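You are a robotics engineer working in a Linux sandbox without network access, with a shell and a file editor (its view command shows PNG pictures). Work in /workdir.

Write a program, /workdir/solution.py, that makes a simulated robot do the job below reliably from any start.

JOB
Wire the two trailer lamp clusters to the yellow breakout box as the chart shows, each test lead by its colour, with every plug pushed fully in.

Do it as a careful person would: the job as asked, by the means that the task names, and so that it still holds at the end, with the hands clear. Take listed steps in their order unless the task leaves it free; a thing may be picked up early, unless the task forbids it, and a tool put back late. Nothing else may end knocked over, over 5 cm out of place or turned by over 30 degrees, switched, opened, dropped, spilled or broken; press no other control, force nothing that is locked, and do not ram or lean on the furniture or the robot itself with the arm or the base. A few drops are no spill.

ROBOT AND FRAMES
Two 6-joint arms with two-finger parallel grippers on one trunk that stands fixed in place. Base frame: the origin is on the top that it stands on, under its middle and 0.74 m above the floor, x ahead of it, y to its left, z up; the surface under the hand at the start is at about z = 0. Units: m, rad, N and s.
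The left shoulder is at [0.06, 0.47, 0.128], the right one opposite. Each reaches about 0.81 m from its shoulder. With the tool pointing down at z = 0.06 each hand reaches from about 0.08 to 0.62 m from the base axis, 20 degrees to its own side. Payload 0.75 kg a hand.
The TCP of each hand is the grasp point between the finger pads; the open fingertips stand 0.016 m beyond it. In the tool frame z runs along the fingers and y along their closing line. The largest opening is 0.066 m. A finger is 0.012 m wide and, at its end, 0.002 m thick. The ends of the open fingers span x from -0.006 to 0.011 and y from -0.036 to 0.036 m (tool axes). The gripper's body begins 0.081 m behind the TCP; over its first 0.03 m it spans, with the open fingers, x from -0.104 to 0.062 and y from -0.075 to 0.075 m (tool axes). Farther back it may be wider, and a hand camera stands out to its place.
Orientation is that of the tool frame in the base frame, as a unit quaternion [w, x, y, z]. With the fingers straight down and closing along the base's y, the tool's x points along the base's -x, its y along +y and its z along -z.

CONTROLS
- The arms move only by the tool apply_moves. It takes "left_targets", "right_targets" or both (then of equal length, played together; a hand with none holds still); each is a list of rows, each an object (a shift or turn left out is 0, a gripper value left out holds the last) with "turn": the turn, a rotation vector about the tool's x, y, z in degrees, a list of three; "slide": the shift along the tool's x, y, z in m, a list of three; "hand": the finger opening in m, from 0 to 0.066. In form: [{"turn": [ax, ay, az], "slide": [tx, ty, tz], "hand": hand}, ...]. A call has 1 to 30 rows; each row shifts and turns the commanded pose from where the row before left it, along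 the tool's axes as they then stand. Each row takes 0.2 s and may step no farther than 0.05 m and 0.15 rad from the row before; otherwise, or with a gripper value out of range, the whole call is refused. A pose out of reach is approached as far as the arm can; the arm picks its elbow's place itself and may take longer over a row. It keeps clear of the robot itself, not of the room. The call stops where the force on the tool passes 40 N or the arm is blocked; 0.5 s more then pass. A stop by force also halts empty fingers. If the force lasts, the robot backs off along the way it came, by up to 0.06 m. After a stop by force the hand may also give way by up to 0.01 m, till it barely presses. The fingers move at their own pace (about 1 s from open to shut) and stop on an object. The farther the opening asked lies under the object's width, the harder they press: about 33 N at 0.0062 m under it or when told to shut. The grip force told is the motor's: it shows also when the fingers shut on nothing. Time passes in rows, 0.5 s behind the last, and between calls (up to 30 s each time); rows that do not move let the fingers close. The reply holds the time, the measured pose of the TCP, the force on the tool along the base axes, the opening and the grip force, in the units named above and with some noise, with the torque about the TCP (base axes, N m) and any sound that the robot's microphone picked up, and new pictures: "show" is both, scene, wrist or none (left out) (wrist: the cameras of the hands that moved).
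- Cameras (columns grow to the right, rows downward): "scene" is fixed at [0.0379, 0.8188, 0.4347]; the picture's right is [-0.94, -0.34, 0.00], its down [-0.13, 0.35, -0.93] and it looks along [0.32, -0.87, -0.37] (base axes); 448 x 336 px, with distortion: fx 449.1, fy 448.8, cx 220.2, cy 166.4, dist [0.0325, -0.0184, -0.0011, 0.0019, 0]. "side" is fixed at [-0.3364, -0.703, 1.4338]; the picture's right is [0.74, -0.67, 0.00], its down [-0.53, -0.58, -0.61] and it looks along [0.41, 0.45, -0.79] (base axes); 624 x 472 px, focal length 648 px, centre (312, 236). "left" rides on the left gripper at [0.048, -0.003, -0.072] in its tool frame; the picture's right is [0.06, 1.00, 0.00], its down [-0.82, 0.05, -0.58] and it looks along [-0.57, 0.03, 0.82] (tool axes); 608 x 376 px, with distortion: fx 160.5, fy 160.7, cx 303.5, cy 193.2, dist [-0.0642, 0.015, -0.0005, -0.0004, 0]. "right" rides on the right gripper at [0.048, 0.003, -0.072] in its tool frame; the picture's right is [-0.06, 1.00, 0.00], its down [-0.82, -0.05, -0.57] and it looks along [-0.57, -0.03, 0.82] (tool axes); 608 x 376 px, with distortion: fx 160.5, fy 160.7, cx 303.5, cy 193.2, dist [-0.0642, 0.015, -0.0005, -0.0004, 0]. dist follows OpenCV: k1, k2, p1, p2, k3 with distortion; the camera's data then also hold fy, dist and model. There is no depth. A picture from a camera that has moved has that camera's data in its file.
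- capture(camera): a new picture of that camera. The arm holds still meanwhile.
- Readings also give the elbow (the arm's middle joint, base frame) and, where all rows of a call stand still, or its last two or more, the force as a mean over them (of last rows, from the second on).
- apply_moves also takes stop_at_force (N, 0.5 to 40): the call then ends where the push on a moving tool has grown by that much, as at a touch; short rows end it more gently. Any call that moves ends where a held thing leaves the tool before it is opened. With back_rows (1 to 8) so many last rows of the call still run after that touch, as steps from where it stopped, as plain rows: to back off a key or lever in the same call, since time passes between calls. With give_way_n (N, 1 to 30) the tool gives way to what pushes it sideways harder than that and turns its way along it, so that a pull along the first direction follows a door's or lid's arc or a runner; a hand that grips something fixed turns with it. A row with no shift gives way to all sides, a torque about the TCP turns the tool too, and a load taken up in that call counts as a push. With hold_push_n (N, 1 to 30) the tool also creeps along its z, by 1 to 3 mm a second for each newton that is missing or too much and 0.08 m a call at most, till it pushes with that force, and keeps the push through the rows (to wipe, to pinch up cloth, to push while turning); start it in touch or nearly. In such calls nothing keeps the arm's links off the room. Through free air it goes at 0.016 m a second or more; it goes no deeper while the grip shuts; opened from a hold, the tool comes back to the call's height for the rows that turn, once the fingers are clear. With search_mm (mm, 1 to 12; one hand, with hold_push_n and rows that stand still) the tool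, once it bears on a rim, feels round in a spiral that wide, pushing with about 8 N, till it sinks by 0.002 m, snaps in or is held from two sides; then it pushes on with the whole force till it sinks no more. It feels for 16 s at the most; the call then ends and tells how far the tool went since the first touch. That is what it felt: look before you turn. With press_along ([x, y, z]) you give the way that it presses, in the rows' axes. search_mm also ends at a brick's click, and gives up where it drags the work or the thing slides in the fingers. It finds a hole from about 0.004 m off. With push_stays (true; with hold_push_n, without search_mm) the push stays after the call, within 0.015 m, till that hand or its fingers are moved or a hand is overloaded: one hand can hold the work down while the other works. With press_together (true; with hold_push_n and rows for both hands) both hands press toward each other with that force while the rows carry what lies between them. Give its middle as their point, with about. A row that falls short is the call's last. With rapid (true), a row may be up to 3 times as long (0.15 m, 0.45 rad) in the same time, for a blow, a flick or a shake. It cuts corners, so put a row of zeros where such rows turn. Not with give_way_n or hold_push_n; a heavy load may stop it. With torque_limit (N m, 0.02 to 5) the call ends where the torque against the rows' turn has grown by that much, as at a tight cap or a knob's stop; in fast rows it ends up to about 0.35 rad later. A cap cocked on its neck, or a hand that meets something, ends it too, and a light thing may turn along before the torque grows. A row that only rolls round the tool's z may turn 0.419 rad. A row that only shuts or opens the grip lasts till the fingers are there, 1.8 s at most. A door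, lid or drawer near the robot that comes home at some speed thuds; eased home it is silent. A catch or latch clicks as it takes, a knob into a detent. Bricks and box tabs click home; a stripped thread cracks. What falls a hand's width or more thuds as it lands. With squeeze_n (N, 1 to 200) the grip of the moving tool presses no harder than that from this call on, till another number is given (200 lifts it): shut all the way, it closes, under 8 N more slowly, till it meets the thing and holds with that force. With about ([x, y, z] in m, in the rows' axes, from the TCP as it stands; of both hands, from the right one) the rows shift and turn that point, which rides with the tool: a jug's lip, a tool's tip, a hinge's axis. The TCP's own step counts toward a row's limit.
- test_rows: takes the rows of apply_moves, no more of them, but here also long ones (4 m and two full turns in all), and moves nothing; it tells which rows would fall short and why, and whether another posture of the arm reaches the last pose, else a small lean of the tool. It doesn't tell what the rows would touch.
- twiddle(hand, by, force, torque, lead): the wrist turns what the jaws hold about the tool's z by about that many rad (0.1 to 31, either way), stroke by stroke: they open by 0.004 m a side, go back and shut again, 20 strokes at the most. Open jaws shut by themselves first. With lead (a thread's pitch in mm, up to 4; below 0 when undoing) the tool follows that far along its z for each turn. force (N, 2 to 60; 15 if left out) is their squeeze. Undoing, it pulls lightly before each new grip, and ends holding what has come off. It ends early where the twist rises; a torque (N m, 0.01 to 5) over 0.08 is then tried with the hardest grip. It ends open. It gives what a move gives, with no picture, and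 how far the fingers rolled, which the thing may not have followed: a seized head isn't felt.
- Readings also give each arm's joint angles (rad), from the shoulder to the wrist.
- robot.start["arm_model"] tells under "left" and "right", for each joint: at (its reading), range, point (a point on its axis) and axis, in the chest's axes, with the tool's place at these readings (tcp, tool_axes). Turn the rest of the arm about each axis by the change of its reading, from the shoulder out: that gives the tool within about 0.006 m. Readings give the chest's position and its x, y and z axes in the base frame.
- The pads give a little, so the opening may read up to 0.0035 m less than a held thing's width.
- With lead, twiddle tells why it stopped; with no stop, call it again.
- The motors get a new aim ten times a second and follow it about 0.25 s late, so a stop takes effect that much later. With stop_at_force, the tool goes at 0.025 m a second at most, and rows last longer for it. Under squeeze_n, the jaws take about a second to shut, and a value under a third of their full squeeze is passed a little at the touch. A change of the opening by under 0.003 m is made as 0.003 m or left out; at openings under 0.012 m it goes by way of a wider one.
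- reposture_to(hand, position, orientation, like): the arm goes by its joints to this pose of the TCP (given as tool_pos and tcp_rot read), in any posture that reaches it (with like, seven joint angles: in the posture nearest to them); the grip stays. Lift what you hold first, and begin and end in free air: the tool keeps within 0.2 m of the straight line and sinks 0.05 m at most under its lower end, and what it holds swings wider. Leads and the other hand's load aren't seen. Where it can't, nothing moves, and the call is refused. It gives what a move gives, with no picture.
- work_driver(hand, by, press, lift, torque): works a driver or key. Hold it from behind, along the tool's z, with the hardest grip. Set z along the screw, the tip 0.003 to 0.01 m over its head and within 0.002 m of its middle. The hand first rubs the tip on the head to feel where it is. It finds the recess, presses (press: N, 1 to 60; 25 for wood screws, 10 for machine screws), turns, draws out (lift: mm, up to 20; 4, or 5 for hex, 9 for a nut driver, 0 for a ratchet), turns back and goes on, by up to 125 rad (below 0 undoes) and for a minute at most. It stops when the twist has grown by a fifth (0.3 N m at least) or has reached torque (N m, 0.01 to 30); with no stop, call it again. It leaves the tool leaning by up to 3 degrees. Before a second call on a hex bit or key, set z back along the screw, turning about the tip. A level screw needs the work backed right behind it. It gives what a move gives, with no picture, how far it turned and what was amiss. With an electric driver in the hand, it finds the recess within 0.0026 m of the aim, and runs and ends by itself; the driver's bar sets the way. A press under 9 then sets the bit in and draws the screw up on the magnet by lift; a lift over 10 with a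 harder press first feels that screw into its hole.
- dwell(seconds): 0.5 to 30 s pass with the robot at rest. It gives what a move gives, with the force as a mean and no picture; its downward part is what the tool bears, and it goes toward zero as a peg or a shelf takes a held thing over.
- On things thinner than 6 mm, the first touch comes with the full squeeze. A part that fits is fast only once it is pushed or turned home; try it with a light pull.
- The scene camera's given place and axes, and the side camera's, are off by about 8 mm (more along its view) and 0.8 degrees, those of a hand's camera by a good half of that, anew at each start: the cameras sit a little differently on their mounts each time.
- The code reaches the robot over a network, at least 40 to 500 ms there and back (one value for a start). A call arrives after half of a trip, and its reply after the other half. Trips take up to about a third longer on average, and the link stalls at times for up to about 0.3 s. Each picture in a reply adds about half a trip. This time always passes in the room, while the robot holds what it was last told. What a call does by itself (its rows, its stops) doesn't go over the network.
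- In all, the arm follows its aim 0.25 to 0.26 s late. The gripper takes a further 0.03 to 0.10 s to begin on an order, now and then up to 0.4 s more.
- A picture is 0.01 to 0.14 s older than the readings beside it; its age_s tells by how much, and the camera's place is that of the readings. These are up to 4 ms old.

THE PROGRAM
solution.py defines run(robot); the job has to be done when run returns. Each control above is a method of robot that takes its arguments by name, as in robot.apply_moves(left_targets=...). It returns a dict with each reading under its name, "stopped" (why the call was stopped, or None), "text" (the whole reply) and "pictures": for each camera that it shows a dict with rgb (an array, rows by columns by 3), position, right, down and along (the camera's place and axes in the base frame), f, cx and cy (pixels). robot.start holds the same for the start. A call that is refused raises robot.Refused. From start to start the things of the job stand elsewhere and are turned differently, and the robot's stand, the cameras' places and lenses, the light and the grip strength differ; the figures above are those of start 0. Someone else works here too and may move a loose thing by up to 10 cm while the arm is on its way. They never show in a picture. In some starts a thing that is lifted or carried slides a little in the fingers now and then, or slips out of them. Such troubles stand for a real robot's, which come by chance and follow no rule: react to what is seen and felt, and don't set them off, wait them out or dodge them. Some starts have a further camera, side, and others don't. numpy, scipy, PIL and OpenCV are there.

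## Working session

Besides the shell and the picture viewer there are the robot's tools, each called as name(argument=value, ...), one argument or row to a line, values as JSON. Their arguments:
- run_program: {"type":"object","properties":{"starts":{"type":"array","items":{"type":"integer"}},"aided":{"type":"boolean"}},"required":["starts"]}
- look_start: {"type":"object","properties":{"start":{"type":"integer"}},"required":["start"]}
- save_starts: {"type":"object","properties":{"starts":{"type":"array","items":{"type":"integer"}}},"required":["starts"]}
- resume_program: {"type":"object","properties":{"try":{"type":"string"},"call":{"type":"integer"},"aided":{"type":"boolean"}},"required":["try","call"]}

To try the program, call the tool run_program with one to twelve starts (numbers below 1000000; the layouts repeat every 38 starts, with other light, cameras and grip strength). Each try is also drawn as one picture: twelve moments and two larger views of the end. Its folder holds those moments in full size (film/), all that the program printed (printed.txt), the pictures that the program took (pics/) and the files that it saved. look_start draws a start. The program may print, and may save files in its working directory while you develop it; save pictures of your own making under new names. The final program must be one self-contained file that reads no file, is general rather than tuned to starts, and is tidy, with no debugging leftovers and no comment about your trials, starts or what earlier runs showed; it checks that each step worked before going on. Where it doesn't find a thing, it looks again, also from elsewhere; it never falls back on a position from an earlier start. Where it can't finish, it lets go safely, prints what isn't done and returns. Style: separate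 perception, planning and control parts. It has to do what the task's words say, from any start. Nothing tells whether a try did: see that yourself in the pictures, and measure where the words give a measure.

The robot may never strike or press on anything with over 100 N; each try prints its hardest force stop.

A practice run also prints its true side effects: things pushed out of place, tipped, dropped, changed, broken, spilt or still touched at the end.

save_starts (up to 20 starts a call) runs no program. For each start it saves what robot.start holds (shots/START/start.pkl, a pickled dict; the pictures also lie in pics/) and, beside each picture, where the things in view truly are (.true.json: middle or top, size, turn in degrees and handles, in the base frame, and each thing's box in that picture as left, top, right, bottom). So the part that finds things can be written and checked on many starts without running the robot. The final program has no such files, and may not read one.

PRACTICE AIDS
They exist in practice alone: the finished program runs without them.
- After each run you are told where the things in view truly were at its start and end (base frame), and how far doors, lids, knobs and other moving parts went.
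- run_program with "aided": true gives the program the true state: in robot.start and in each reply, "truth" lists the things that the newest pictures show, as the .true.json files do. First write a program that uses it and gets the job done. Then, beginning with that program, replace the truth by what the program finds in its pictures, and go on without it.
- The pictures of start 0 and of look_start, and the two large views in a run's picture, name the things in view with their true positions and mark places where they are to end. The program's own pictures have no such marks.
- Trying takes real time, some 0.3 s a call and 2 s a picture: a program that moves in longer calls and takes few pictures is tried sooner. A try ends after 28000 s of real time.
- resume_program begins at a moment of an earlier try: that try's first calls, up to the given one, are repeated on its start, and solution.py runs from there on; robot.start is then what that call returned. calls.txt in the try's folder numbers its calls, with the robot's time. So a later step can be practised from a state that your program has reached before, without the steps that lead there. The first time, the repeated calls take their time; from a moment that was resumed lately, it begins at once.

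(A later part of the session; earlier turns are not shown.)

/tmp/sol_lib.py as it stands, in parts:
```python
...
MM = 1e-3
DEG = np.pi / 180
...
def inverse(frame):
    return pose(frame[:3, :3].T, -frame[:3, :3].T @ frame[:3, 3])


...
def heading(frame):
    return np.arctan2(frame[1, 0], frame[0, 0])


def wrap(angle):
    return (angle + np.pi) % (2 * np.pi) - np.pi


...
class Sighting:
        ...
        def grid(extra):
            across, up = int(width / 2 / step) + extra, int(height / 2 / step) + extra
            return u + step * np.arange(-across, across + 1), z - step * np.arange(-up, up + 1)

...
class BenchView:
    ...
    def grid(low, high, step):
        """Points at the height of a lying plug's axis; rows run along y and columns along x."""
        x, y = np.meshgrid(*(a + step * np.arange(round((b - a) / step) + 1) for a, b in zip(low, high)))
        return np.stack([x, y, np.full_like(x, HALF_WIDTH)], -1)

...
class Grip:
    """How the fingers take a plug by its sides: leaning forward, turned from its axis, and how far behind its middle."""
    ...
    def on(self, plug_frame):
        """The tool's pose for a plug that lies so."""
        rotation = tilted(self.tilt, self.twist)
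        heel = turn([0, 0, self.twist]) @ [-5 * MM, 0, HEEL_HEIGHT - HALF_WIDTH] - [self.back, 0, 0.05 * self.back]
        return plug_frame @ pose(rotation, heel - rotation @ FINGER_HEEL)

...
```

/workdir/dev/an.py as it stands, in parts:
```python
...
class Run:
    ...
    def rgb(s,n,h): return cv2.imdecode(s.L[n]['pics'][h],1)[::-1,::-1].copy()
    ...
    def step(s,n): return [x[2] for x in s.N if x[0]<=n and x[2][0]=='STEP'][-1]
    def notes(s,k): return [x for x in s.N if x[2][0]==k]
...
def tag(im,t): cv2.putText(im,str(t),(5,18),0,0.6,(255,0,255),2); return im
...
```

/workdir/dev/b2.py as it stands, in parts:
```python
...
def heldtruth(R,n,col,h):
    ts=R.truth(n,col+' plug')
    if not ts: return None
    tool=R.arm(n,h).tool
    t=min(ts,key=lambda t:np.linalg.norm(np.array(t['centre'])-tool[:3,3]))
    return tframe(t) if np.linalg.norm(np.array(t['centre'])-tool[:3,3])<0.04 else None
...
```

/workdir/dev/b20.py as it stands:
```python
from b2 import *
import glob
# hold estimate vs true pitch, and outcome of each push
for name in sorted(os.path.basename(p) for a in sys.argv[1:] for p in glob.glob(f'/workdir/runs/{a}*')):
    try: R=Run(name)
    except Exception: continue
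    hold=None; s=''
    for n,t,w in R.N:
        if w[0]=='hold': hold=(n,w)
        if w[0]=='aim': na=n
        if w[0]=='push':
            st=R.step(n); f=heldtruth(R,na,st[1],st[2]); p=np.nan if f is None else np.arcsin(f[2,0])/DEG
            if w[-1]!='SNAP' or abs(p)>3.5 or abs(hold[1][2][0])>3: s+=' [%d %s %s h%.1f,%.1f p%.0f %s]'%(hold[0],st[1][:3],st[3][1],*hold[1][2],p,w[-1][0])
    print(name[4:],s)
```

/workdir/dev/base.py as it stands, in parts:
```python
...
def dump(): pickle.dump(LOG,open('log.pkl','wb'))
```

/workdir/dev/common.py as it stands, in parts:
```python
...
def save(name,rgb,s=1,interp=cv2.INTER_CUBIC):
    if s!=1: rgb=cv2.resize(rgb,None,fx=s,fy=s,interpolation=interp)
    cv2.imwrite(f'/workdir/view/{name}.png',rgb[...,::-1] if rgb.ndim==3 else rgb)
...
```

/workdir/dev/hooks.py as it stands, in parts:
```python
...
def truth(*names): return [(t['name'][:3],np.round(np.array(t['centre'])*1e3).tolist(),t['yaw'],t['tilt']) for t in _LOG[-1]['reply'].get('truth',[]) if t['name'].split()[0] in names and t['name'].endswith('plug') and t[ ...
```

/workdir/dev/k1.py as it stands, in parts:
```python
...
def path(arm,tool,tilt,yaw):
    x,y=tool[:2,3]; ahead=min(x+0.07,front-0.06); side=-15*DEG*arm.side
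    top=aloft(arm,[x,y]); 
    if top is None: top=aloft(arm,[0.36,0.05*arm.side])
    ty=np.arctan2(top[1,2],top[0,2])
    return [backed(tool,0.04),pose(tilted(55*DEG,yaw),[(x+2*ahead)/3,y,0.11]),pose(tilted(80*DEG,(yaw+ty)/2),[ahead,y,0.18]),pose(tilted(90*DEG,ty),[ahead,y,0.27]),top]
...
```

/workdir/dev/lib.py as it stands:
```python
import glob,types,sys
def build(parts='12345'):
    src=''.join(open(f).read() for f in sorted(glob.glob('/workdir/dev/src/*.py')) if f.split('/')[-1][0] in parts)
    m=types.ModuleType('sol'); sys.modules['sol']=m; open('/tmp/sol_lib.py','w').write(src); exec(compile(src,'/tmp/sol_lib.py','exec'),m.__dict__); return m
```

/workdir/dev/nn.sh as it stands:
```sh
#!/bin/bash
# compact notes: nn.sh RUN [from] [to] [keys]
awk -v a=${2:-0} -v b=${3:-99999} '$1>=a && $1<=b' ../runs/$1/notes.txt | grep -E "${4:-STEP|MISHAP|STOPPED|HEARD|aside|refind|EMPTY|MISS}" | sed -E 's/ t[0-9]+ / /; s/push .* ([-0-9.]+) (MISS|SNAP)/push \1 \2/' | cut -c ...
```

run_program(
  starts=[16,18,23,24,29,30,31,35,36,37],
  aided=true,
)

```text
start 16: the program ran to its end; ended at 1883 s after 1417 calls; force stops 0; side effects: none; picture: runs/038_start16/film.png
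truly, at the start (base frame, m): yellow test lead middle [0.267, 0.14, 0.003]; yellow plug middle [0.39, 0.122, 0.007], turned -110.0 degrees; yellow plug middle [0.367, 0.077, 0.007], turned -107.0 degrees; blue test lead middle [0.244, -0.132, 0.003]; blue plug middle [0.356, -0.084, 0.007], turned -78.0 degrees; blue plug middle [0.366, -0.133, 0.007], turned -78.0 degrees; black test lead middle [0.262, 0.33, 0.003]; black plug middle [0.383, 0.322, 0.007], turned -105.0 degrees; black plug middle [0.369, 0.274, 0.007], turned -105.0 degrees; brown test lead middle [0.229, 0.176, 0.003]; brown plug middle [0.341, 0.222, 0.007], turned -79.0 degrees; brown plug middle [0.35, 0.173, 0.007], turned -79.0 degrees; red test lead middle [0.308, -0.259, 0.003]; red plug middle [0.408, -0.191, 0.007], turned -68.0 degrees; red plug middle [0.427, -0.237, 0.007], turned -68.0 degrees; green test lead middle [0.239, -0.035, 0.003]
truly, at the end (base frame, m): yellow test lead middle [0.337, 0.203, 0.019]; yellow plug middle [0.436, 0.096, 0.036], turned 92.0 degrees; yellow plug middle [0.45, 0.299, 0.036], turned 91.0 degrees; blue test lead middle [0.332, 0.137, 0.018]; blue plug middle [0.453, 0.207, 0.036], turned -88.0 degrees; blue plug middle [0.437, 0.062, 0.036], turned -88.0 degrees; black test lead middle [0.332, 0.211, 0.024]; black plug middle [0.452, 0.253, 0.036], turned -88.0 degrees; black plug middle [0.434, 0.13, 0.036], turned -83.0 degrees; brown test lead middle [0.34, -0.111, 0.015]; brown plug middle [0.442, -0.04, 0.036], turned -87.0 degrees; brown plug middle [0.465, -0.155, 0.036], turned -90.0 degrees; red test lead middle [0.339, -0.056, 0.018]; red plug middle [0.439, 0.028, 0.036], turned -88.0 degrees; red plug middle [0.465, -0.109,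 0.036], turned -90.0 degrees; green test lead middle [0.346, -0.114, 0.018]
Trying anew: the black plug did not go into its socket.
Trying anew: the black plug did not go into its socket.
Trying anew: the black plug is not held well.
Trying anew: the black plug did not go into its socket.
Trying anew: the grip on the black plug is not clean.
Trying anew: the grip on the black plug is not clean.
Trying anew: the grip on the black plug is not clean.
Trying anew: the grip on the black plug is not clean.
Trying anew: the black plug is not held well.
seated 12 steps 22 pushes 30 mishaps 9 calls 1417 t 1883.4 cpu 185

start 18: the program ran to its end; ended at 1361 s after 883 calls; force stops 0; side effects: none; picture: runs/038_start18/film.png
truly, at the start (base frame, m): yellow test lead middle [0.25, 0.147, 0.003]; yellow plug middle [0.369, 0.172, 0.007], turned -90.0 degrees; yellow plug middle [0.369, 0.122, 0.007], turned -90.0 degrees; blue test lead middle [0.273, -0.052, 0.003]; blue plug middle [0.391, -0.022, 0.007], turned -87.0 degrees; blue plug middle [0.393, -0.072, 0.007], turned -87.0 degrees; black test lead middle [0.259, 0.386, 0.003]; black plug middle [0.379, 0.401, 0.007], turned -95.0 degrees; black plug middle [0.375, 0.351, 0.007], turned -95.0 degrees; brown test lead middle [0.232, 0.282, 0.003]; brown plug middle [0.351, 0.304, 0.007], turned -91.0 degrees; brown plug middle [0.35, 0.254, 0.007], turned -91.0 degrees; red test lead middle [0.148, -0.018, 0.003]; red plug middle [0.269, -0.002, 0.007], turned -94.0 degrees; red plug middle [0.265, -0.052, 0.007], turned -94.0 degrees; green test lead middle [0.271, 0.074, 0.003]
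truly, at the end (base frame, m): yellow test lead middle [0.329, 0.255, 0.018]; yellow plug middle [0.436, 0.351, 0.036], turned -90.0 degrees; yellow plug middle [0.437, 0.151, 0.036], turned -90.0 degrees; blue test lead middle [0.323, 0.188, 0.018]; blue plug middle [0.437, 0.259, 0.036], turned -90.0 degrees; blue plug middle [0.437, 0.117, 0.036], turned -90.0 degrees; black test lead middle [0.329, 0.247, 0.027]; black plug middle [0.437, 0.185, 0.036], turned -90.0 degrees; black plug middle [0.437, 0.305, 0.036], turned 91.0 degrees; brown test lead middle [0.326, -0.044, 0.019]; brown plug middle [0.437, 0.015, 0.036], turned -90.0 degrees; brown plug middle [0.444, -0.108, 0.036], turned -93.0 degrees; red test lead middle [0.328, 0.011, 0.018]; red plug middle [0.436, 0.083, 0.036], turned -90.0 degrees; red plug middle [0.446, -0.062, 0.036], turned -93.0 degrees; green test lead middle [0.333, -0.056, 0.015]
seated 12 steps 12 pushes 15 mishaps 1 calls 883 t 1361.0 cpu 133

start 23: the program ran to its end; ended at 1387 s after 973 calls; force stops 0; side effects: none; picture: runs/038_start23/film.png
truly, at the start (base frame, m): yellow test lead middle [0.264, 0.144, 0.003]; yellow plug middle [0.387, 0.126, 0.007], turned -109.0 degrees; yellow plug middle [0.364, 0.081, 0.007], turned -108.0 degrees; blue test lead middle [0.205, -0.02, 0.003]; blue plug middle [0.32, -0.058, 0.007], turned -117.0 degrees; blue plug middle [0.296, -0.102, 0.007], turned -119.0 degrees; black test lead middle [0.222, 0.311, 0.003]; black plug middle [0.34, 0.335, 0.007], turned -91.0 degrees; black plug middle [0.34, 0.285, 0.007], turned -91.0 degrees; brown test lead middle [0.258, 0.192, 0.003]; brown plug middle [0.374, 0.228, 0.007], turned -93.0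 degrees; brown plug middle [0.377, 0.175, 0.007], turned -79.0 degrees; red test lead middle [0.264, -0.245, 0.003]; red plug middle [0.384, -0.223, 0.007], turned -91.0 degrees; red plug middle [0.383, -0.273, 0.007], turned -91.0 degrees; green test lead middle [0.264, -0.003, 0.003]
truly, at the end (base frame, m): yellow test lead middle [0.342, 0.2, 0.026]; yellow plug middle [0.442, 0.101, 0.036], turned -87.0 degrees; yellow plug middle [0.431, 0.311, 0.036], turned -89.0 degrees; blue test lead middle [0.331, 0.133, 0.027]; blue plug middle [0.443, 0.068, 0.036], turned 95.0 degrees; blue plug middle [0.431, 0.219, 0.036], turned -89.0 degrees; black test lead middle [0.338, 0.176, 0.016]; black plug middle [0.441, 0.135, 0.036], turned 93.0 degrees; black plug middle [0.431, 0.265, 0.036], turned -90.0 degrees; brown test lead middle [0.34, -0.091, 0.014]; brown plug middle [0.437, -0.155, 0.036], turned -90.0 degrees; brown plug middle [0.447, -0.035, 0.036], turned -88.0 degrees; red test lead middle [0.327, -0.045, 0.02]; red plug middle [0.445, 0.033, 0.036], turned -89.0 degrees; red plug middle [0.437, -0.109, 0.036], turned -90.0 degrees; green test lead middle [0.349, -0.101, 0.025]
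Trying anew: the yellow plug was not where it could be gripped.
Trying anew: the grip on the yellow plug is not clean.
Trying anew: the grip on the yellow plug is not clean.
Trying anew: the green plug is not held well.
seated 12 steps 18 pushes 14 mishaps 4 calls 973 t 1387.0 cpu 125

start 24: the program ran to its end; ended at 1228 s after 848 calls; force stops 0; side effects: none; picture: runs/038_start24/film.png
truly, at the start (base frame, m): yellow test lead middle [0.255, 0.021, 0.003]; yellow plug middle [0.359, 0.083, 0.007], turned -71.0 degrees; yellow plug middle [0.375, 0.036, 0.007], turned -73.0 degrees; blue test lead middle [0.264, -0.19, 0.005]; blue plug middle [0.376, -0.137, 0.007], turned -79.0 degrees; blue plug middle [0.384, -0.188, 0.007], turned -75.0 degrees; black test lead middle [0.281, 0.274, 0.003]; black plug middle [0.399, 0.303, 0.007], turned -88.0 degrees; black plug middle [0.401, 0.253, 0.007], turned -88.0 degrees; brown test lead middle [0.254, 0.128, 0.003]; brown plug middle [0.363, 0.18, 0.007], turned -76.0 degrees; brown plug middle [0.375, 0.132, 0.007], turned -76.0 degrees; red test lead middle [0.269, -0.215, 0.003]; red plug middle [0.39, -0.228, 0.007], turned -107.0 degrees; red plug middle [0.374, -0.275, 0.007], turned -103.0 degrees; green test lead middle [0.276, -0.019, 0.004]
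truly, at the end (base frame, m): yellow test lead middle [0.335, 0.15, 0.016]; yellow plug middle [0.45, 0.246, 0.036], turned -88.0 degrees; yellow plug middle [0.435, 0.048, 0.036], turned -91.0 degrees; blue test lead middle [0.336, 0.095, 0.03]; blue plug middle [0.435, 0.014, 0.036], turned -91.0 degrees; blue plug middle [0.453, 0.154, 0.036], turned -42.0 degrees; black test lead middle [0.339, 0.143, 0.026]; black plug middle [0.436, 0.082, 0.036], turned -91.0 degrees; black plug middle [0.451, 0.2, 0.036], turned 89.0 degrees; brown test lead middle [0.333, -0.152, 0.02]; brown plug middle [0.437, -0.205, 0.036], turned -90.0 degrees; brown plug middle [0.433, -0.088, 0.036], turned -91.0 degrees; red test lead middle [0.332, -0.093, 0.019]; red plug middle [0.437, -0.159, 0.036], turned -140.0 degrees; red plug middle [0.434, -0.02, 0.036], turned 89.0 degrees; green test lead middle [0.328, -0.156, 0.016]
Trying anew: the brown plug is not held well.
Trying anew: the black plug is not held well.
seated 12 steps 14 pushes 13 mishaps 2 calls 848 t 1227.7 cpu 130

start 29: the program ran to its end; ended at 1614 s after 914 calls; force stops 0; side effects: none; picture: runs/038_start29/film.png
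truly, at the start (base frame, m): yellow test lead middle [0.26, 0.087, 0.003]; yellow plug middle [0.367, 0.12, 0.007], turned -93.0 degrees; yellow plug middle [0.388, 0.077, 0.007], turned -86.0 degrees; blue test lead middle [0.242, -0.142, 0.003]; blue plug middle [0.35, -0.085, 0.007], turned -73.0 degrees; blue plug middle [0.363, -0.131, 0.007], turned -78.0 degrees; black test lead middle [0.224, 0.291, 0.003]; black plug middle [0.344, 0.307, 0.007], turned -94.0 degrees; black plug middle [0.34, 0.257, 0.007], turned -94.0 degrees; brown test lead middle [0.275, 0.187, 0.003]; brown plug middle [0.395, 0.208, 0.007], turned -92.0 degrees; brown plug middle [0.393, 0.158, 0.007], turned -92.0 degrees; red test lead middle [0.263, -0.189, 0.003]; red plug middle [0.384, -0.211, 0.007], turned -102.0 degrees; red plug middle [0.361, -0.255, 0.007], turned -112.0 degrees; green test lead middle [0.254, 0.039, 0.003]
truly, at the end (base frame, m): yellow test lead middle [0.345, 0.207, 0.025]; yellow plug middle [0.433, 0.099, 0.036], turned 101.0 degrees; yellow plug middle [0.458, 0.306, 0.036], turned -94.0 degrees; blue test lead middle [0.33, 0.147, 0.018]; blue plug middle [0.451, 0.215, 0.036], turned -94.0 degrees; blue plug middle [0.434, 0.065, 0.036], turned -88.0 degrees; black test lead middle [0.346, 0.197, 0.016]; black plug middle [0.432, 0.133, 0.036], turned -88.0 degrees; black plug middle [0.455, 0.26, 0.036], turned -94.0 degrees; brown test lead middle [0.368, -0.083, 0.022]; brown plug middle [0.461, -0.162, 0.036], turned -88.0 degrees; brown plug middle [0.437, -0.037, 0.036], turned -88.0 degrees; red test lead middle [0.336, -0.059, 0.018]; red plug middle [0.435, 0.031, 0.036], turned -88.0 degrees; red plug middle [0.461, -0.116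, 0.036], turned -87.0 degrees; green test lead middle [0.362, -0.11, 0.018]
Trying anew: the black plug is not held well.
Trying anew: a cord is caught.
Trying anew: the green plug is not held well.
seated 12 steps 15 pushes 14 mishaps 3 calls 914 t 1613.6 cpu 147

start 30: the program ran to its end; ended at 1099 s after 761 calls; force stops 0; side effects: none; picture: runs/038_start30/film.png
truly, at the start (base frame, m): yellow test lead middle [0.245, 0.136, 0.003]; yellow plug middle [0.356, 0.13, 0.007], turned -109.0 degrees; yellow plug middle [0.361, 0.08, 0.007], turned -105.0 degrees; blue test lead middle [0.213, -0.038, 0.004]; blue plug middle [0.329, -0.071, 0.007], turned -111.0 degrees; blue plug middle [0.307, -0.114, 0.007], turned -115.0 degrees; black test lead middle [0.203, 0.227, 0.017]; black plug middle [0.287, 0.308, 0.007], turned -78.0 degrees; black plug middle [0.316, 0.269, 0.007], turned 15.0 degrees; brown test lead middle [0.262, 0.198, 0.003]; brown plug middle [0.389, 0.221, 0.007], turned -91.0 degrees; brown plug middle [0.371, 0.174, 0.007], turned -91.0 degrees; red test lead middle [0.235, -0.19, 0.003]; red plug middle [0.351, -0.155, 0.007], turned -85.0 degrees; red plug middle [0.356, -0.205, 0.007], turned -85.0 degrees; green test lead middle [0.274, -0.02, 0.003]
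truly, at the end (base frame, m): yellow test lead middle [0.329, 0.199, 0.015]; yellow plug middle [0.434, 0.301, 0.036], turned -85.0 degrees; yellow plug middle [0.437, 0.101, 0.036], turned -90.0 degrees; blue test lead middle [0.33, 0.144, 0.03]; blue plug middle [0.437, 0.067, 0.036], turned -90.0 degrees; blue plug middle [0.441, 0.21, 0.036], turned 94.0 degrees; black test lead middle [0.326, 0.193, 0.024]; black plug middle [0.438, 0.255, 0.036], turned 95.0 degrees; black plug middle [0.437, 0.135, 0.036], turned 91.0 degrees; brown test lead middle [0.334, -0.101, 0.021]; brown plug middle [0.437, -0.155, 0.036], turned -90.0 degrees; brown plug middle [0.437, -0.035, 0.036], turned -90.0 degrees; red test lead middle [0.323, -0.036, 0.017]; red plug middle [0.437, 0.033, 0.036], turned -90.0 degrees; red plug middle [0.437, -0.109, 0.036], turned -90.0 degrees; green test lead middle [0.33, -0.104, 0.016]
seated 12 steps 12 pushes 12 mishaps 0 calls 761 t 1099.2 cpu 100

start 31: the program ran to its end; ended at 1373 s after 912 calls; force stops 0; side effects: none; picture: runs/038_start31/film.png
truly, at the start (base frame, m): yellow test lead middle [0.282, 0.06, 0.003]; yellow plug middle [0.379, 0.133, 0.007], turned -65.0 degrees; yellow plug middle [0.4, 0.087, 0.007], turned -65.0 degrees; blue test lead middle [0.18, -0.024, 0.003]; blue plug middle [0.299, -0.001, 0.007], turned -91.0 degrees; blue plug middle [0.298, -0.051, 0.007], turned -91.0 degrees; black test lead middle [0.252, 0.277, 0.016]; black plug middle [0.353, 0.331, 0.007], turned -100.0 degrees; black plug middle [0.373, 0.291, 0.007], turned 9.0 degrees; brown test lead middle [0.265, 0.217, 0.003]; brown plug middle [0.388, 0.226, 0.007], turned -92.0 degrees;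 brown plug middle [0.377, 0.18, 0.007], turned -94.0 degrees; red test lead middle [0.252, -0.213, 0.003]; red plug middle [0.371, -0.192, 0.007], turned -92.0 degrees; red plug middle [0.37, -0.242, 0.007], turned -92.0 degrees; green test lead middle [0.273, 0.029, 0.005]
truly, at the end (base frame, m): yellow test lead middle [0.33, 0.2, 0.022]; yellow plug middle [0.438, 0.101, 0.036], turned 90.0 degrees; yellow plug middle [0.435, 0.308, 0.036], turned -90.0 degrees; blue test lead middle [0.337, 0.14, 0.018]; blue plug middle [0.437, 0.068, 0.036], turned -91.0 degrees; blue plug middle [0.434, 0.217, 0.036], turned -90.0 degrees; black test lead middle [0.336, 0.198, 0.016]; black plug middle [0.434, 0.263, 0.036], turned 95.0 degrees; black plug middle [0.437, 0.135, 0.036], turned 85.0 degrees; brown test lead middle [0.35, -0.115, 0.026]; brown plug middle [0.467, -0.159, 0.036], turned -118.0 degrees; brown plug middle [0.437, -0.035, 0.036], turned -90.0 degrees; red test lead middle [0.34, -0.056, 0.024]; red plug middle [0.437, 0.033, 0.036], turned -90.0 degrees; red plug middle [0.468, -0.113, 0.036], turned -91.0 degrees; green test lead middle [0.349, -0.122, 0.024]
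Trying anew: the blue plug is not held well.
seated 12 steps 13 pushes 19 mishaps 1 calls 912 t 1372.6 cpu 103

start 35: the program ran to its end; ended at 2085 s after 1578 calls; force stops 0; side effects: none; picture: runs/038_start35/film.png
truly, at the start (base frame, m): yellow test lead middle [0.279, 0.076, 0.003]; yellow plug middle [0.391, 0.122, 0.007], turned -80.0 degrees; yellow plug middle [0.4, 0.073, 0.007], turned -80.0 degrees; blue test lead middle [0.213, -0.034, 0.003]; blue plug middle [0.33, -0.065, 0.007], turned -115.0 degrees; blue plug middle [0.308, -0.11, 0.007], turned -117.0 degrees; black test lead middle [0.223, 0.321, 0.003]; black plug middle [0.343, 0.327, 0.007], turned -99.0 degrees; black plug middle [0.336, 0.278, 0.007], turned -99.0 degrees; brown test lead middle [0.192, 0.202, 0.003]; brown plug middle [0.313, 0.208, 0.007], turned -99.0 degrees; brown plug middle [0.306, 0.159, 0.007], turned -99.0 degrees; red test lead middle [0.297, -0.305, 0.003]; red plug middle [0.395, -0.233, 0.007], turned -65.0 degrees; red plug middle [0.416, -0.279, 0.007], turned -65.0 degrees; green test lead middle [0.293, -0.021, 0.003]
truly, at the end (base frame, m): yellow test lead middle [0.337, 0.192, 0.023]; yellow plug middle [0.452, 0.104, 0.036], turned 87.0 degrees; yellow plug middle [0.433, 0.305, 0.036], turned -84.0 degrees; blue test lead middle [0.34, 0.132, 0.027]; blue plug middle [0.451, 0.07, 0.036], turned 87.0 degrees; blue plug middle [0.443, 0.213, 0.036], turned -84.0 degrees; black test lead middle [0.332, 0.192, 0.017]; black plug middle [0.438, 0.259, 0.036], turned -84.0 degrees; black plug middle [0.454, 0.137, 0.036], turned -93.0 degrees; brown test lead middle [0.33, -0.1, 0.014]; brown plug middle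 [0.445, -0.032, 0.036], turned -93.0 degrees; brown plug middle [0.437, -0.161, 0.036], turned -93.0 degrees; red test lead middle [0.331, -0.036, 0.019]; red plug middle [0.449, 0.036, 0.036], turned -93.0 degrees; red plug middle [0.439, -0.115, 0.036], turned -93.0 degrees; green test lead middle [0.338, -0.093, 0.019]
Trying anew: the brown plug did not go into its socket.
Trying anew: the brown plug is not held well.
Trying anew: the brown plug did not go into its socket.
Trying anew: the grip on the brown plug is not clean.
Trying anew: the brown plug is not held well.
Trying anew: the grip on the brown plug is not clean.
Trying anew: the grip on the brown plug is not clean.
Trying anew: the grip on the brown plug is not clean.
Trying anew: the grip on the brown plug is not clean.
Trying anew: the brown plug is not held well.
Trying anew: the brown plug did not go into its socket.
seated 12 steps 25 pushes 32 mishaps 11 calls 1578 t 2085.4 cpu 233

start 36: the program ran to its end; ended at 2467 s after 1669 calls; force stops 0; side effects: none; picture: runs/038_start36/film.png
truly, at the start (base frame, m): yellow test lead middle [0.275, 0.103, 0.003]; yellow plug middle [0.398, 0.109, 0.007], turned -100.0 degrees; yellow plug middle [0.387, 0.06, 0.007], turned -100.0 degrees; blue test lead middle [0.255, -0.113, 0.004]; blue plug middle [0.361, -0.053, 0.007], turned -76.0 degrees; blue plug middle [0.38, -0.116, 0.007], turned -78.0 degrees; black test lead middle [0.192, 0.165, 0.003]; black plug middle [0.309, 0.202, 0.007], turned -84.0 degrees; black plug middle [0.311, 0.148, 0.007], turned -88.0 degrees; brown test lead middle [0.27, 0.221, 0.003]; brown plug middle [0.391, 0.228, 0.007], turned -98.0 degrees; brown plug middle [0.384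, 0.178, 0.007], turned -98.0 degrees; red test lead middle [0.294, -0.127, 0.003]; red plug middle [0.405, -0.177, 0.007], turned -126.0 degrees; red plug middle [0.374, -0.217, 0.007], turned -127.0 degrees; green test lead middle [0.263, 0.0, 0.003]
truly, at the end (base frame, m): yellow test lead middle [0.332, 0.203, 0.019]; yellow plug middle [0.437, 0.3, 0.036], turned -89.0 degrees; yellow plug middle [0.444, 0.106, 0.036], turned -91.0 degrees; blue test lead middle [0.328, 0.134, 0.02]; blue plug middle [0.444, 0.073, 0.036], turned 87.0 degrees; blue plug middle [0.439, 0.208, 0.036], turned -89.0 degrees; black test lead middle [0.327, 0.199, 0.016]; black plug middle [0.438, 0.254, 0.036], turned -89.0 degrees; black plug middle [0.445, 0.14, 0.036], turned -91.0 degrees; brown test lead middle [0.374, -0.146, 0.037]; brown plug middle [0.462, -0.154, 0.036], turned 78.0 degrees; brown plug middle [0.441, -0.03, 0.036], turned -91.0 degrees; red test lead middle [0.345, -0.047, 0.02]; red plug middle [0.443, 0.038, 0.036], turned 89.0 degrees; red plug middle [0.461, -0.108, 0.036], turned -107.0 degrees; green test lead middle [0.365, -0.131, 0.029]
Trying anew: the brown plug was not where it could be gripped.
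Trying anew: the grip on the brown plug is not clean.
Trying anew: the brown plug is not held well.
Trying anew: the grip on the brown plug is not clean.
Trying anew: the grip on the brown plug is not clean.
Trying anew: the brown plug is not held well.
Trying anew: the brown plug was not where it could be gripped.
Trying anew: the brown plug is not held well.
Trying anew: the brown plug was not where it could be gripped.
Trying anew: the brown plug was not where it could be gripped.
Trying anew: the brown plug is not held well.
Trying anew: the brown plug was not where it could be gripped.
Trying anew: the brown plug is not held well.
Trying anew: the grip on the brown plug is not clean.
Trying anew: the blue plug is not held well.
Trying anew: the red plug was not where it could be gripped.
Trying anew: a cord is caught.
Trying anew: a cord is caught.
Trying anew: the grip on the red plug is not clean.
Trying anew: the grip on the red plug is not clean.
Trying anew: stopped in row 1 (right hand): the held thing left the tool; the commanded pose is now the measured one.
Trying anew: a pose was out of reach.
seated 12 steps 37 pushes 27 mishaps 22 calls 1669 t 2466.9 cpu 281

start 37: the program ran to its end; ended at 1179 s after 799 calls; force stops 0; side effects: none; picture: runs/038_start37/film.png
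truly, at the start (base frame, m): yellow test lead middle [0.264, 0.096, 0.003]; yellow plug middle [0.384, 0.114, 0.007], turned -93.0 degrees; yellow plug middle [0.381, 0.064, 0.007], turned -93.0 degrees; blue test lead middle [0.244, -0.123, 0.003]; blue plug middle [0.352, -0.067, 0.007], turned -74.0 degrees; blue plug middle [0.365, -0.115, 0.007], turned -74.0 degrees; black test lead middle [0.267, 0.28, 0.003]; black plug middle [0.374, 0.338, 0.007], turned -74.0 degrees; black plug middle [0.388, 0.29, 0.007], turned -74.0 degrees; brown test lead middle [0.265, 0.196, 0.003]; brown plug middle [0.382, 0.227, 0.007], turned -87.0 degrees; brown plug middle [0.385, 0.177, 0.007], turned -87.0 degrees; red test lead middle [0.275, -0.221, 0.003]; red plug middle [0.392, -0.187, 0.007], turned -86.0 degrees; red plug middle [0.395, -0.237, 0.007], turned -86.0 degrees; green test lead middle [0.261, 0.01, 0.003]
truly, at the end (base frame, m): yellow test lead middle [0.331, 0.204, 0.016]; yellow plug middle [0.437, 0.301, 0.036], turned -90.0 degrees; yellow plug middle [0.441, 0.106, 0.036], turned -92.0 degrees; blue test lead middle [0.33, 0.137, 0.028]; blue plug middle [0.439, 0.072, 0.036], turned 93.0 degrees; blue plug middle [0.437, 0.209, 0.036], turned -90.0 degrees; black test lead middle [0.335, 0.194, 0.02]; black plug middle [0.441, 0.14, 0.036], turned -92.0 degrees; black plug middle [0.436, 0.255, 0.036], turned -90.0 degrees; brown test lead middle [0.358, -0.128, 0.026]; brown plug middle [0.44, -0.147, 0.036], turned -114.0 degrees; brown plug middle [0.437, -0.03, 0.036], turned -91.0 degrees; red test lead middle [0.329, -0.05, 0.02]; red plug middle [0.439, 0.038, 0.036], turned -92.0 degrees; red plug middle [0.442, -0.102, 0.036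], turned -92.0 degrees; green test lead middle [0.334, -0.091, 0.027]
seated 12 steps 12 pushes 13 mishaps 0 calls 799 t 1178.9 cpu 102
```

```bash
cd /workdir/dev; cat > b23.py <<'E'
from an import *
import glob
for a in sys.argv[1:]:
  for p in sorted(glob.glob('/workdir/runs/%s*'%a)):
    if not os.path.exists(p+'/log2.pkl'): continue
    R=Run(os.path.basename(p)); n0=R.notes('STEP')[0][0]; u0=R.L[n0]['units']; u1=R.L[-1]['units']
    print(p[14:],' | '.join('%s %3.0f %3.0f %3.0f°'%(k[0],*((u1[k]-u0[k])[:2,3]/MM),wrap(heading(u1[k])-heading(u0[k]))/DEG) for k in u0))
E
python b23.py 037 038; python b20.py 038_start16 038_start35 038_start36 038_start31
```

```text
037_start12 l   1   0   0° | b   1  -0  -0° | r   1  -0  -0°
037_start13 l   1   0   1° | b   1   0   0° | r   2  -1   1°
037_start15 l   0   0   0° | b  -0  -0  -0° | r   0   0   0°
037_start17 l  -0   1   1° | b   0   0   0° | r   1  -1   0°
037_start19 l   0  -0   0° | b   0   0   0° | r   1  -1   0°
037_start22 l   1   0   0° | b  -1  -0  -0° | r   1  -0   0°
037_start3 l   1   0   0° | b  -0  -1  -0° | r   1  -0   0°
038_start16 l   1   0   0° | b   1   0  -0° | r   1  -1   0°
038_start18 l  -0  -0   0° | b  -0  -0  -0° | r   1  -0   0°
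038_start23 l   0  -0   0° | b   1  -0   0° | r  -0  -0  -0°
038_start24 l   0   0   0° | b  -0   0   0° | r  -0   0   0°
038_start29 l   1   1   0° | b   1  -0   0° | r   1  -0  -0°
038_start30 l   0   0   0° | b  -0   1   0° | r   1   0   0°
038_start31 l   0   0   0° | b   0  -0  -0° | r   2  -1   0°
038_start35 l   0  -0   0° | b  -0   0  -0° | r  -0   0  -0°
038_start36 l   1  -1   1° | b   0   1   0° | r   4  -2   1°
038_start37 l  -0   0   0° | b   1   1  -0° | r   1  -0  -0°
start16  [107 bro 58R h4.7,-1.7 p-5 S] [186 bla TAIL h-4.9,1.5 p10 M] [207 bla TAIL h-4.8,1.4 p9 M] [228 bla TAIL h-4.4,1.1 p8 M] [248 bla TAIL h-4.0,0.7 p7 M] [269 bla TAIL h-5.3,1.6 p10 M] [315 bla TAIL h-4.8,3.0 p17 M] [340 bla TAIL h-3.6,1.3 p12 M] [361 bla TAIL h-3.7,0.9 p12 M] [382 bla TAIL h-4.7,0.8 p15 M] [403 bla TAIL h-4.2,-0.1 p12 M] [449 bla TAIL h-4.8,-1.0 p-51 M] [524 bla TAIL h-1.8,-0.6 p-14 M] [546 bla TAIL h-0.4,-0.1 p-9 M] [571 bla TAIL h-0.5,-0.2 p-10 M] [594 bla TAIL h-0.6,-0.2 p-9 M] [619 bla TAIL h-0.5,-0.2 p-10 M] [822 bla 58L h4.1,1.0 p0 M] [870 bla 58L h0.5,-0.9 p0 M] [960 yel TURN h-3.2,-1.5 p1 S] [1066 blu FOG h0.9,-0.9 p4 S] [1119 blu 54G h3.2,-0.6 p0 S] [1241 gre R h-4.0,0.4 pnan S] [1384 red 54 h3.9,-2.7 p-1 S]
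start31  [409 blu FOG h0.1,-0.2 p1 M] [430 blu FOG h0.4,-1.2 p4 M] [454 blu FOG h0.7,-1.4 p5 S] [500 blu 54G h-0.5,-0.1 p23 M] [525 blu 54G h-0.5,-0.1 p23 M] [550 blu 54G h-0.5,-0.1 p24 M] [572 blu 54G h-0.3,-0.1 p24 M] [623 blu 54G h0.2,-1.4 p1 M]
start35  [58 bro TAIL h6.9,-0.1 p1 S] [104 bro 58R h-1.4,-0.3 p-9 M] [129 bro 58R h-1.4,-0.3 p-9 M] [151 bro 58R h-1.4,-0.3 p-9 M] [173 bro 58R h-1.2,-0.3 p-9 M] [196 bro 58R h-1.7,-0.4 p-9 M] [284 bro 58R h-3.7,-1.2 p-15 M] [309 bro 58R h-4.3,-1.4 p-14 M] [335 bro 58R h-3.7,-1.2 p-14 M] [359 bro 58R h-6.7,-2.0 p-14 M] [384 bro 58R h-5.5,-1.7 p-15 M] [608 bro 58R h-3.9,-1.3 p-14 M] [631 bro 58R h-4.4,-1.4 p-14 M] [656 bro 58R h-3.4,-1.1 p-15 M] [678 bro 58R h-3.4,-1.1 p-15 M] [700 bro 58R h-3.2,-1.1 p-15 M] [759 bro 58R h-2.2,-0.7 p-7 M] [784 bro 58R h-2.2,-0.7 p-7 M] [806 bro 58R h-2.2,-0.7 p-7 M] [830 bro 58R h-2.2,-0.7 p-7 M] [853 bro 58R h-2.2,-0.7 p-7 S] [925 bla TAIL h1.4,-1.1 p1 M] [1545 red 54 h3.5,-0.8 p0 S]
start36  [145 bro TAIL h5.3,1.4 p-21 M] [271 bro TAIL h-5.3,-1.2 p-14 M] [295 bro TAIL h-5.3,-1.2 p-14 M] [317 bro TAIL h-5.5,-1.2 p-15 M] [340 bro TAIL h-5.6,-1.2 p-17 M] [572 bro TAIL h-2.1,-0.5 p-10 S] [912 blu FOG h2.8,1.6 p7 M] [935 blu FOG h3.1,0.8 p4 M] [958 blu FOG h1.9,1.4 p5 M] [984 blu FOG h1.3,1.8 p5 M] [1007 blu FOG h-0.0,2.8 p7 S] [1084 blu 54G h0.2,-0.8 p1 M] [1458 red STOP h6.7,-1.7 p-5 M] [1488 red STOP h1.7,0.4 p-5 M] [1513 red STOP h6.8,-2.0 p-4 M] [1545 red STOP h6.3,-2.0 p-4 S] [1588 red 54 h-0.4,-0.9 p1 M] [1613 red 54 h0.0,-2.2 p0 M]
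```

```bash
cd /workdir/dev; for s in 16 35; do echo == $s; ./nn.sh 038_start$s 0 2000 'STEP|MISHAP|grip |hold' 110 | grep -v "hold .*(-\?[0-6]\(\.[0-9]*\)\?," | cut -c1-105 | head -70; done
```

```text
== 16
16 STEP brown right (right,TAIL) (0.348,0.171) 10 (38,40,0) (-0,24) 1.4 0 (0.272,0.0325)
26 grip 11.9
92 STEP brown right (box,58R) (0.262,0.002) 59 (30,0,0) (-0,-24) -18.5 0.0763 False
102 grip 11.9
147 STEP black left (left,TAIL) (0.366,0.271) -14 (30,0,0) (0,-24) 0.178 0 (0.347,0.153)
157 grip 11.9
299 MISHAP the black plug did not go into its socket
301 STEP black left (left,TAIL) (0.334,0.212) -1 (30,0,0) (0,-24) -20 0 False
311 grip 11.9
433 MISHAP the black plug did not go into its socket
435 STEP black left (left,TAIL) (0.364,0.193) -16 (30,0,0) (0,-24) -20 0 False
445 grip 11.8
494 hold 11.9 None
495 hold 11.9 None
507 MISHAP the black plug is not held well
509 STEP black left (left,TAIL) (0.327,0.208) -2 (38,0,0) (0,-24) -18 0 False
519 grip 11.9
661 MISHAP the black plug did not go into its socket
663 STEP black left (left,TAIL) (0.286,0.234) 4 (30,0,0) (0,-24) -20 0 False
673 grip 16.9
677 MISHAP the grip on the black plug is not clean
679 STEP black left (left,TAIL) (0.287,0.234) 1 (38,0,0) (0,-24) -18 0 False
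689 grip 16.9
693 MISHAP the grip on the black plug is not clean
695 STEP black left (box,58L) (0.288,0.234) 3 (15,0,0) (to,(0.332,0.153)) -12.8 0 False
705 grip 16.9
708 MISHAP the grip on the black plug is not clean
710 STEP black left (box,58L) (0.361,0.2) -56 (15,0,0) (to,(0.332,0.153)) -12.8 0 False
720 grip 11.9
735 STEP black left (left,TAIL) (0.293,0.222) 65 (30,0,0) (0,-24) -20 0 False
745 grip 17
749 MISHAP the grip on the black plug is not clean
751 STEP black left (left,TAIL) (0.329,0.152) -15 (30,0,0) (0,-24) -20 0 False
761 grip 11.9
807 STEP black left (box,58L) (0.316,0.203) 30 (30,0,0) (0,24) -14 0 False
817 grip 11.9
843 hold 11.9 (11.6,-2.24)
844 hold 11.9 (8.73,-0.951)
853 MISHAP the black plug is not held well
855 STEP black left (box,58L) (0.356,0.203) -4 (30,0,0) (0,24) -14 0 False
865 grip 11.9
921 STEP yellow left (left,TURN) (0.362,0.058) -31 (30,0,0) (0,-24) 1.23 0.0512 (0.303,0.0921)
931 grip 11.9
988 STEP yellow left (box,L) (0.299,0.0865) -60 (30,0,0) (0,24) -20 0 False
998 grip 11.9
1026 STEP blue left (left,FOG) (0.35,-0.087) 11 (30,-20,0) (0,-24) 0.392 0 (0.332,0.0627)
1036 grip 11.9
1104 STEP blue left (box,54G) (0.334,0.067) -21 (30,0,0) (0,24) -18.4 0.0815 False
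1114 grip 11.9
1146 STEP green right (right,TURN) (0.355,-0.0295) 14 (30,0,0) (-0,24) 0.0326 0 (0.333,-0.00771)
1156 grip 11.9
1227 STEP green right (box,R) (0.344,-0.02) 35 (30,0,0) (-0,-24) -20 0 False
1237 grip 11.9
1292 STEP red right (right,STOP) (0.421,-0.241) 20 (30,0,0) (-0,-24) 0.288 0.0125 (0.332,0.0224)
1302 grip 11.9
1370 STEP red left (box,54) (0.334,-0.0065) 18 (30,0,0) (0,24) -19.2 0.0408 False
1380 grip 11.9
== 35
16 STEP brown right (right,TAIL) (0.304,0.162) -8 (38,40,0) (-0,-24) 1.18 0 (0.365,-0.0967)
26 grip 11.9
90 STEP brown right (box,58R) (0.368,-0.107) -8 (30,0,0) (-0,-24) -14 0 False
100 grip 11.9
234 MISHAP the brown plug did not go into its socket
236 STEP brown right (box,58R) (0.245,-0.104) 21 (30,0,0) (-0,-24) -20 0 False
246 grip 11.9
255 hold 11.9 (8.92,-2.65)
256 hold 11.9 (8.92,-2.65)
265 MISHAP the brown plug is not held well
267 STEP brown right (box,58R) (0.37,-0.105) 1 (38,0,0) (-0,-24) -18 0 False
277 grip 11.9
283 hold 11.9 (-7.05,-2.12)
424 MISHAP the brown plug did not go into its socket
426 STEP brown right (box,58R) (0.241,-0.104) 14 (38,0,0) (-0,-24) -18 0 False
436 grip 16.4
440 MISHAP the grip on the brown plug is not clean
442 STEP brown right (box,58R) (0.24,-0.099) 22 (15,0,0) (to,(0.365,-0.0971)) -12.5 0 False
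452 grip 11.9
465 STEP brown right (box,58R) (0.363,-0.099) 0 (30,0,0) (-0,-24) -20 0 False
475 grip 11.9
480 hold 11.9 (7.2,1.95)
481 hold 11.9 (7.2,1.95)
494 MISHAP the brown plug is not held well
496 STEP brown right (box,58R) (0.253,-0.112) 3 (30,0,0) (-0,-24) -20 0 False
506 grip 16.1
510 MISHAP the grip on the brown plug is not clean
514 STEP brown right (box,58R) (0.254,-0.11) 5 (38,0,0) (-0,-24) -18 0 False
524 grip 16.4
528 MISHAP the grip on the brown plug is not clean
530 STEP brown right (box,58R) (0.254,-0.11) 5 (15,0,0) (to,(0.365,-0.0971)) -12.5 0 False
540 grip 16.1
543 MISHAP the grip on the brown plug is not clean
545 STEP brown right (box,58R) (0.254,-0.11) 9 (45,0,0) (to,(0.365,-0.0971)) -10.5 0 False
555 grip 15.7
559 MISHAP the grip on the brown plug is not clean
561 STEP brown right (box,58R) (0.253,-0.108) 14 (30,20,0) (-0,-24) -11.7 0 False
571 grip 11.9
580 hold 11.9 (11.2,-2.27)
581 hold 11.9 (11.7,-2.6)
590 MISHAP the brown plug is not held well
592 STEP brown right (box,58R) (0.371,-0.106) 0 (38,0,0) (-0,-24) -18 0 False
602 grip 11.9
738 MISHAP the brown plug did not go into its socket
740 STEP brown right (box,58R) (0.24,-0.112) 6 (38,20,0) (-0,-24) -9.65 0 False
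750 grip 11.9
829 hold 11.9 (27.8,-10.5)
886 STEP black left (left,TAIL) (0.341,0.328) -6 (30,0,0) (0,-24) 0.0973 0 (0.335,0.153)
896 grip 11.9
998 STEP black left (box,58L) (0.35,0.181) 3 (30,0,0) (0,-24) -20 0 False
1008 grip 11.9
1051 STEP yellow left (left,TURN) (0.401,0.0735) 22 (30,0,0) (0,-24) 0.0328 0 (0.335,0.103)
1061 grip 11.9
1122 STEP yellow left (box,L) (0.341,0.0945) -39 (30,0,0) (0,24) -20 0 False
1132 grip 11.9
1168 STEP blue left (left,FOG) (0.307,-0.106) -35 (30,0,0) (0,-24) 0.0789 0.00209 (0.336,0.0732)
1178 grip 11.9
1249 STEP blue left (box,54G) (0.342,0.077) -40 (30,0,0) (0,24) -20 0.00209 False
1259 grip 11.9
1310 STEP green right (right,TURN) (0.409,0.0125) 4 (30,0,0) (-0,24) 0.0267 0 (0.335,0.00335)
1320 grip 11.9
1381 STEP green left (box,R) (0.36,0.002) 33 (30,0,0) (0,24) -20 0 False
1391 grip 11.9
1432 STEP red right (right,STOP) (0.414,-0.277) 26 (30,20,0) (-0,-24) 0.539 0.00731 (0.335,0.033)
1442 grip 11.9
1509 STEP red left (box,54) (0.337,-0.007) 13 (30,0,0) (0,24) -16.8 0.158 False
1519 grip 1.8
1531 STEP red left (box,54) (0.332,0.0355) 29 (30,0,0) (0,24) -19.2 0.0408 False
1541 grip 11.9
```

```bash
cd /workdir/dev; cat > v.py <<'E'
from b2 import *
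o=[]
for name,ns in (('038_start16',(186,302,315,664,736)),('038_start35',(91,104,237,268,284,427,497))):
  R=Run(name)
  for n in ns:
    h=R.step(n)[2]; o.append(tag(cv2.resize(R.rgb(n,h)[110:376,170:440],None,fx=1.3,fy=1.3),f'{name[-2:]}:{n}'))
save('a',grid(o,4))
E
python v.py && echo ok
```

```text
ok
```

View /workdir/view/a.png

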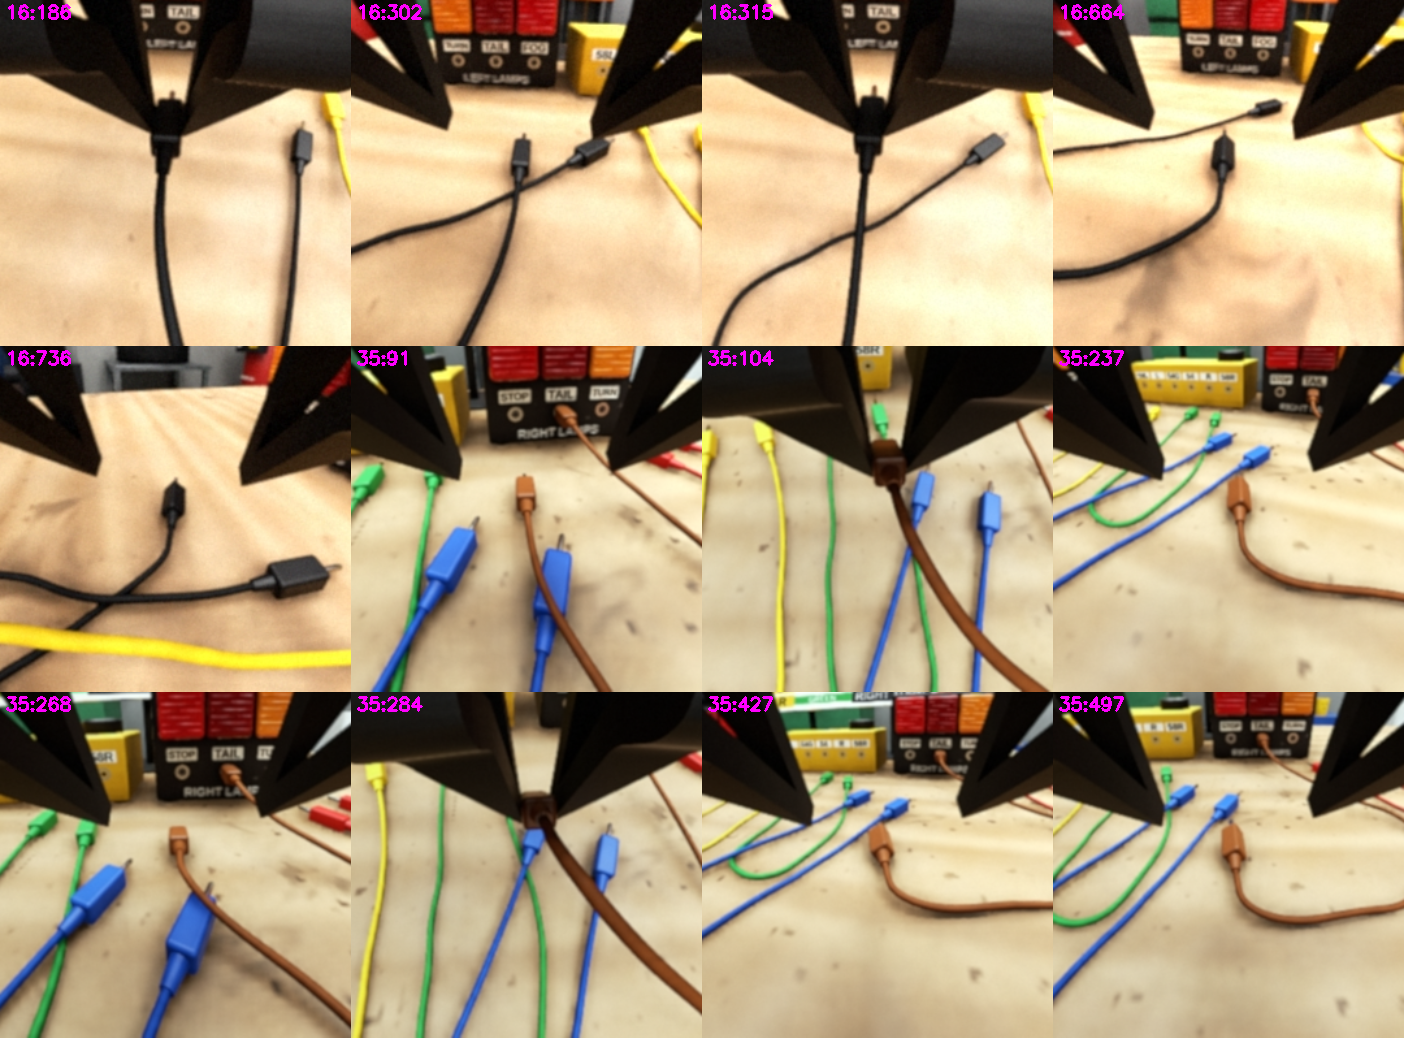

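```bash
cd /workdir/dev; cat b2.py; cat > h0.py <<'E'
from b2 import *
import glob
D=[]
for a in ('033','034','035','037','038'):
  for p in sorted(glob.glob('/workdir/runs/%s*'%a)):
    if not os.path.exists(p+'/log2.pkl'): continue
    R=Run(os.path.basename(p))
    for n,t,w in R.notes('hold'):
        st=R.step(n); h=st[2]
        if h not in R.L[n]['pics']: continue
        arm=R.arm(n,h); f=heldtruth(R,n,st[1],h)
        if arm.opening<0.01: continue
        held=inverse(Grip(st[6][0]*DEG,0,0).on(np.eye(4)))
        nxt=[x for x in R.N if x[0]>n and x[2][0] in('push','hold','MISHAP')]
        D.append(dict(run=p[14:],n=n,colour=st[1],hand=h,png=R.L[n]['pics'][h],reply={k:v for k,v in R.L[n]['reply'].items() if k not in('text','truth')},cal=R.L[n]['cal'][h],held=held,true=f,tool=arm.tool,old=w[2],out=nxt[0][2][-1] if nxt and nxt[0][2][0]=='push' else '-',truth=R.truth(n,st[1]+' plug')))
        D[-1]['arm']=__import__('copy').deepcopy(arm)
for d in D: d['arm']={k:(v.__dict__ if k in('lens','model') else v) for k,v in d['arm'].__dict__.items()}
pickle.dump(D,open('holds.pkl','wb')); print(len(D))
E
python h0.py
```

```text
from an import *
def tframe(t):
    # body frame from truth
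    yaw=(t['yaw']+90)*DEG; p=(t['tilt']-90)*DEG
    Rm=turn([0,0,yaw])@turn([0,-p,0]); c=np.array(t['centre'])
    return pose(Rm,c-Rm[:,0]*MM)
def heldtruth(R,n,col,h):
    ts=R.truth(n,col+' plug')
    if not ts: return None
    tool=R.arm(n,h).tool
    t=min(ts,key=lambda t:np.linalg.norm(np.array(t['centre'])-tool[:3,3]))
    return tframe(t) if np.linalg.norm(np.array(t['centre'])-tool[:3,3])<0.04 else None
if __name__=='__main__':
  for name in sys.argv[1:]:
    R=Run(name); seats={}
    for n,t,w in R.notes('push'):
        st=R.step(n)
        if w[-1]=='SNAP':
            f=heldtruth(R,n+2,st[1],st[2])
            if f is not None: seats[st[3]]=f
    aims=R.notes('aim'); pushes=R.notes('push')
    for (n,t,w) in aims:
        st=R.step(n); p=[x for x in pushes if x[0]>n]
        if st[3] not in seats or not p: continue
        seat=seats[st[3]]; mouth=seat@pose(place=[HALF_BODY,0,0]); s=''
        f0=heldtruth(R,n,st[1],st[2])
        if f0 is None: continue
        held=inverse(R.arm(n,st[2]).tool)@f0
        for k in range(n-1,n+5):
            f=heldtruth(R,k,st[1],st[2])
            if f is None: continue
            e=apply(inverse(mouth)@f,PIN_TIP)/MM; r=apply(inverse(mouth)@R.arm(k,st[2]).tool@held,PIN_TIP)/MM
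            s+=' %s%2.0f,%2.0f,%2.0f'%('*' if k==n else '',*e)+('' if k<=n else '[%.0f,%.0f,%.0f]'%tuple(r))
        print(n,st[1][:3],st[2][0],st[3][1].ljust(4),'pitch %3.0f'%(np.arcsin(f0[2,0])/DEG),s,p[0][2][-1],len(p[0][2][1].split()))
729
```

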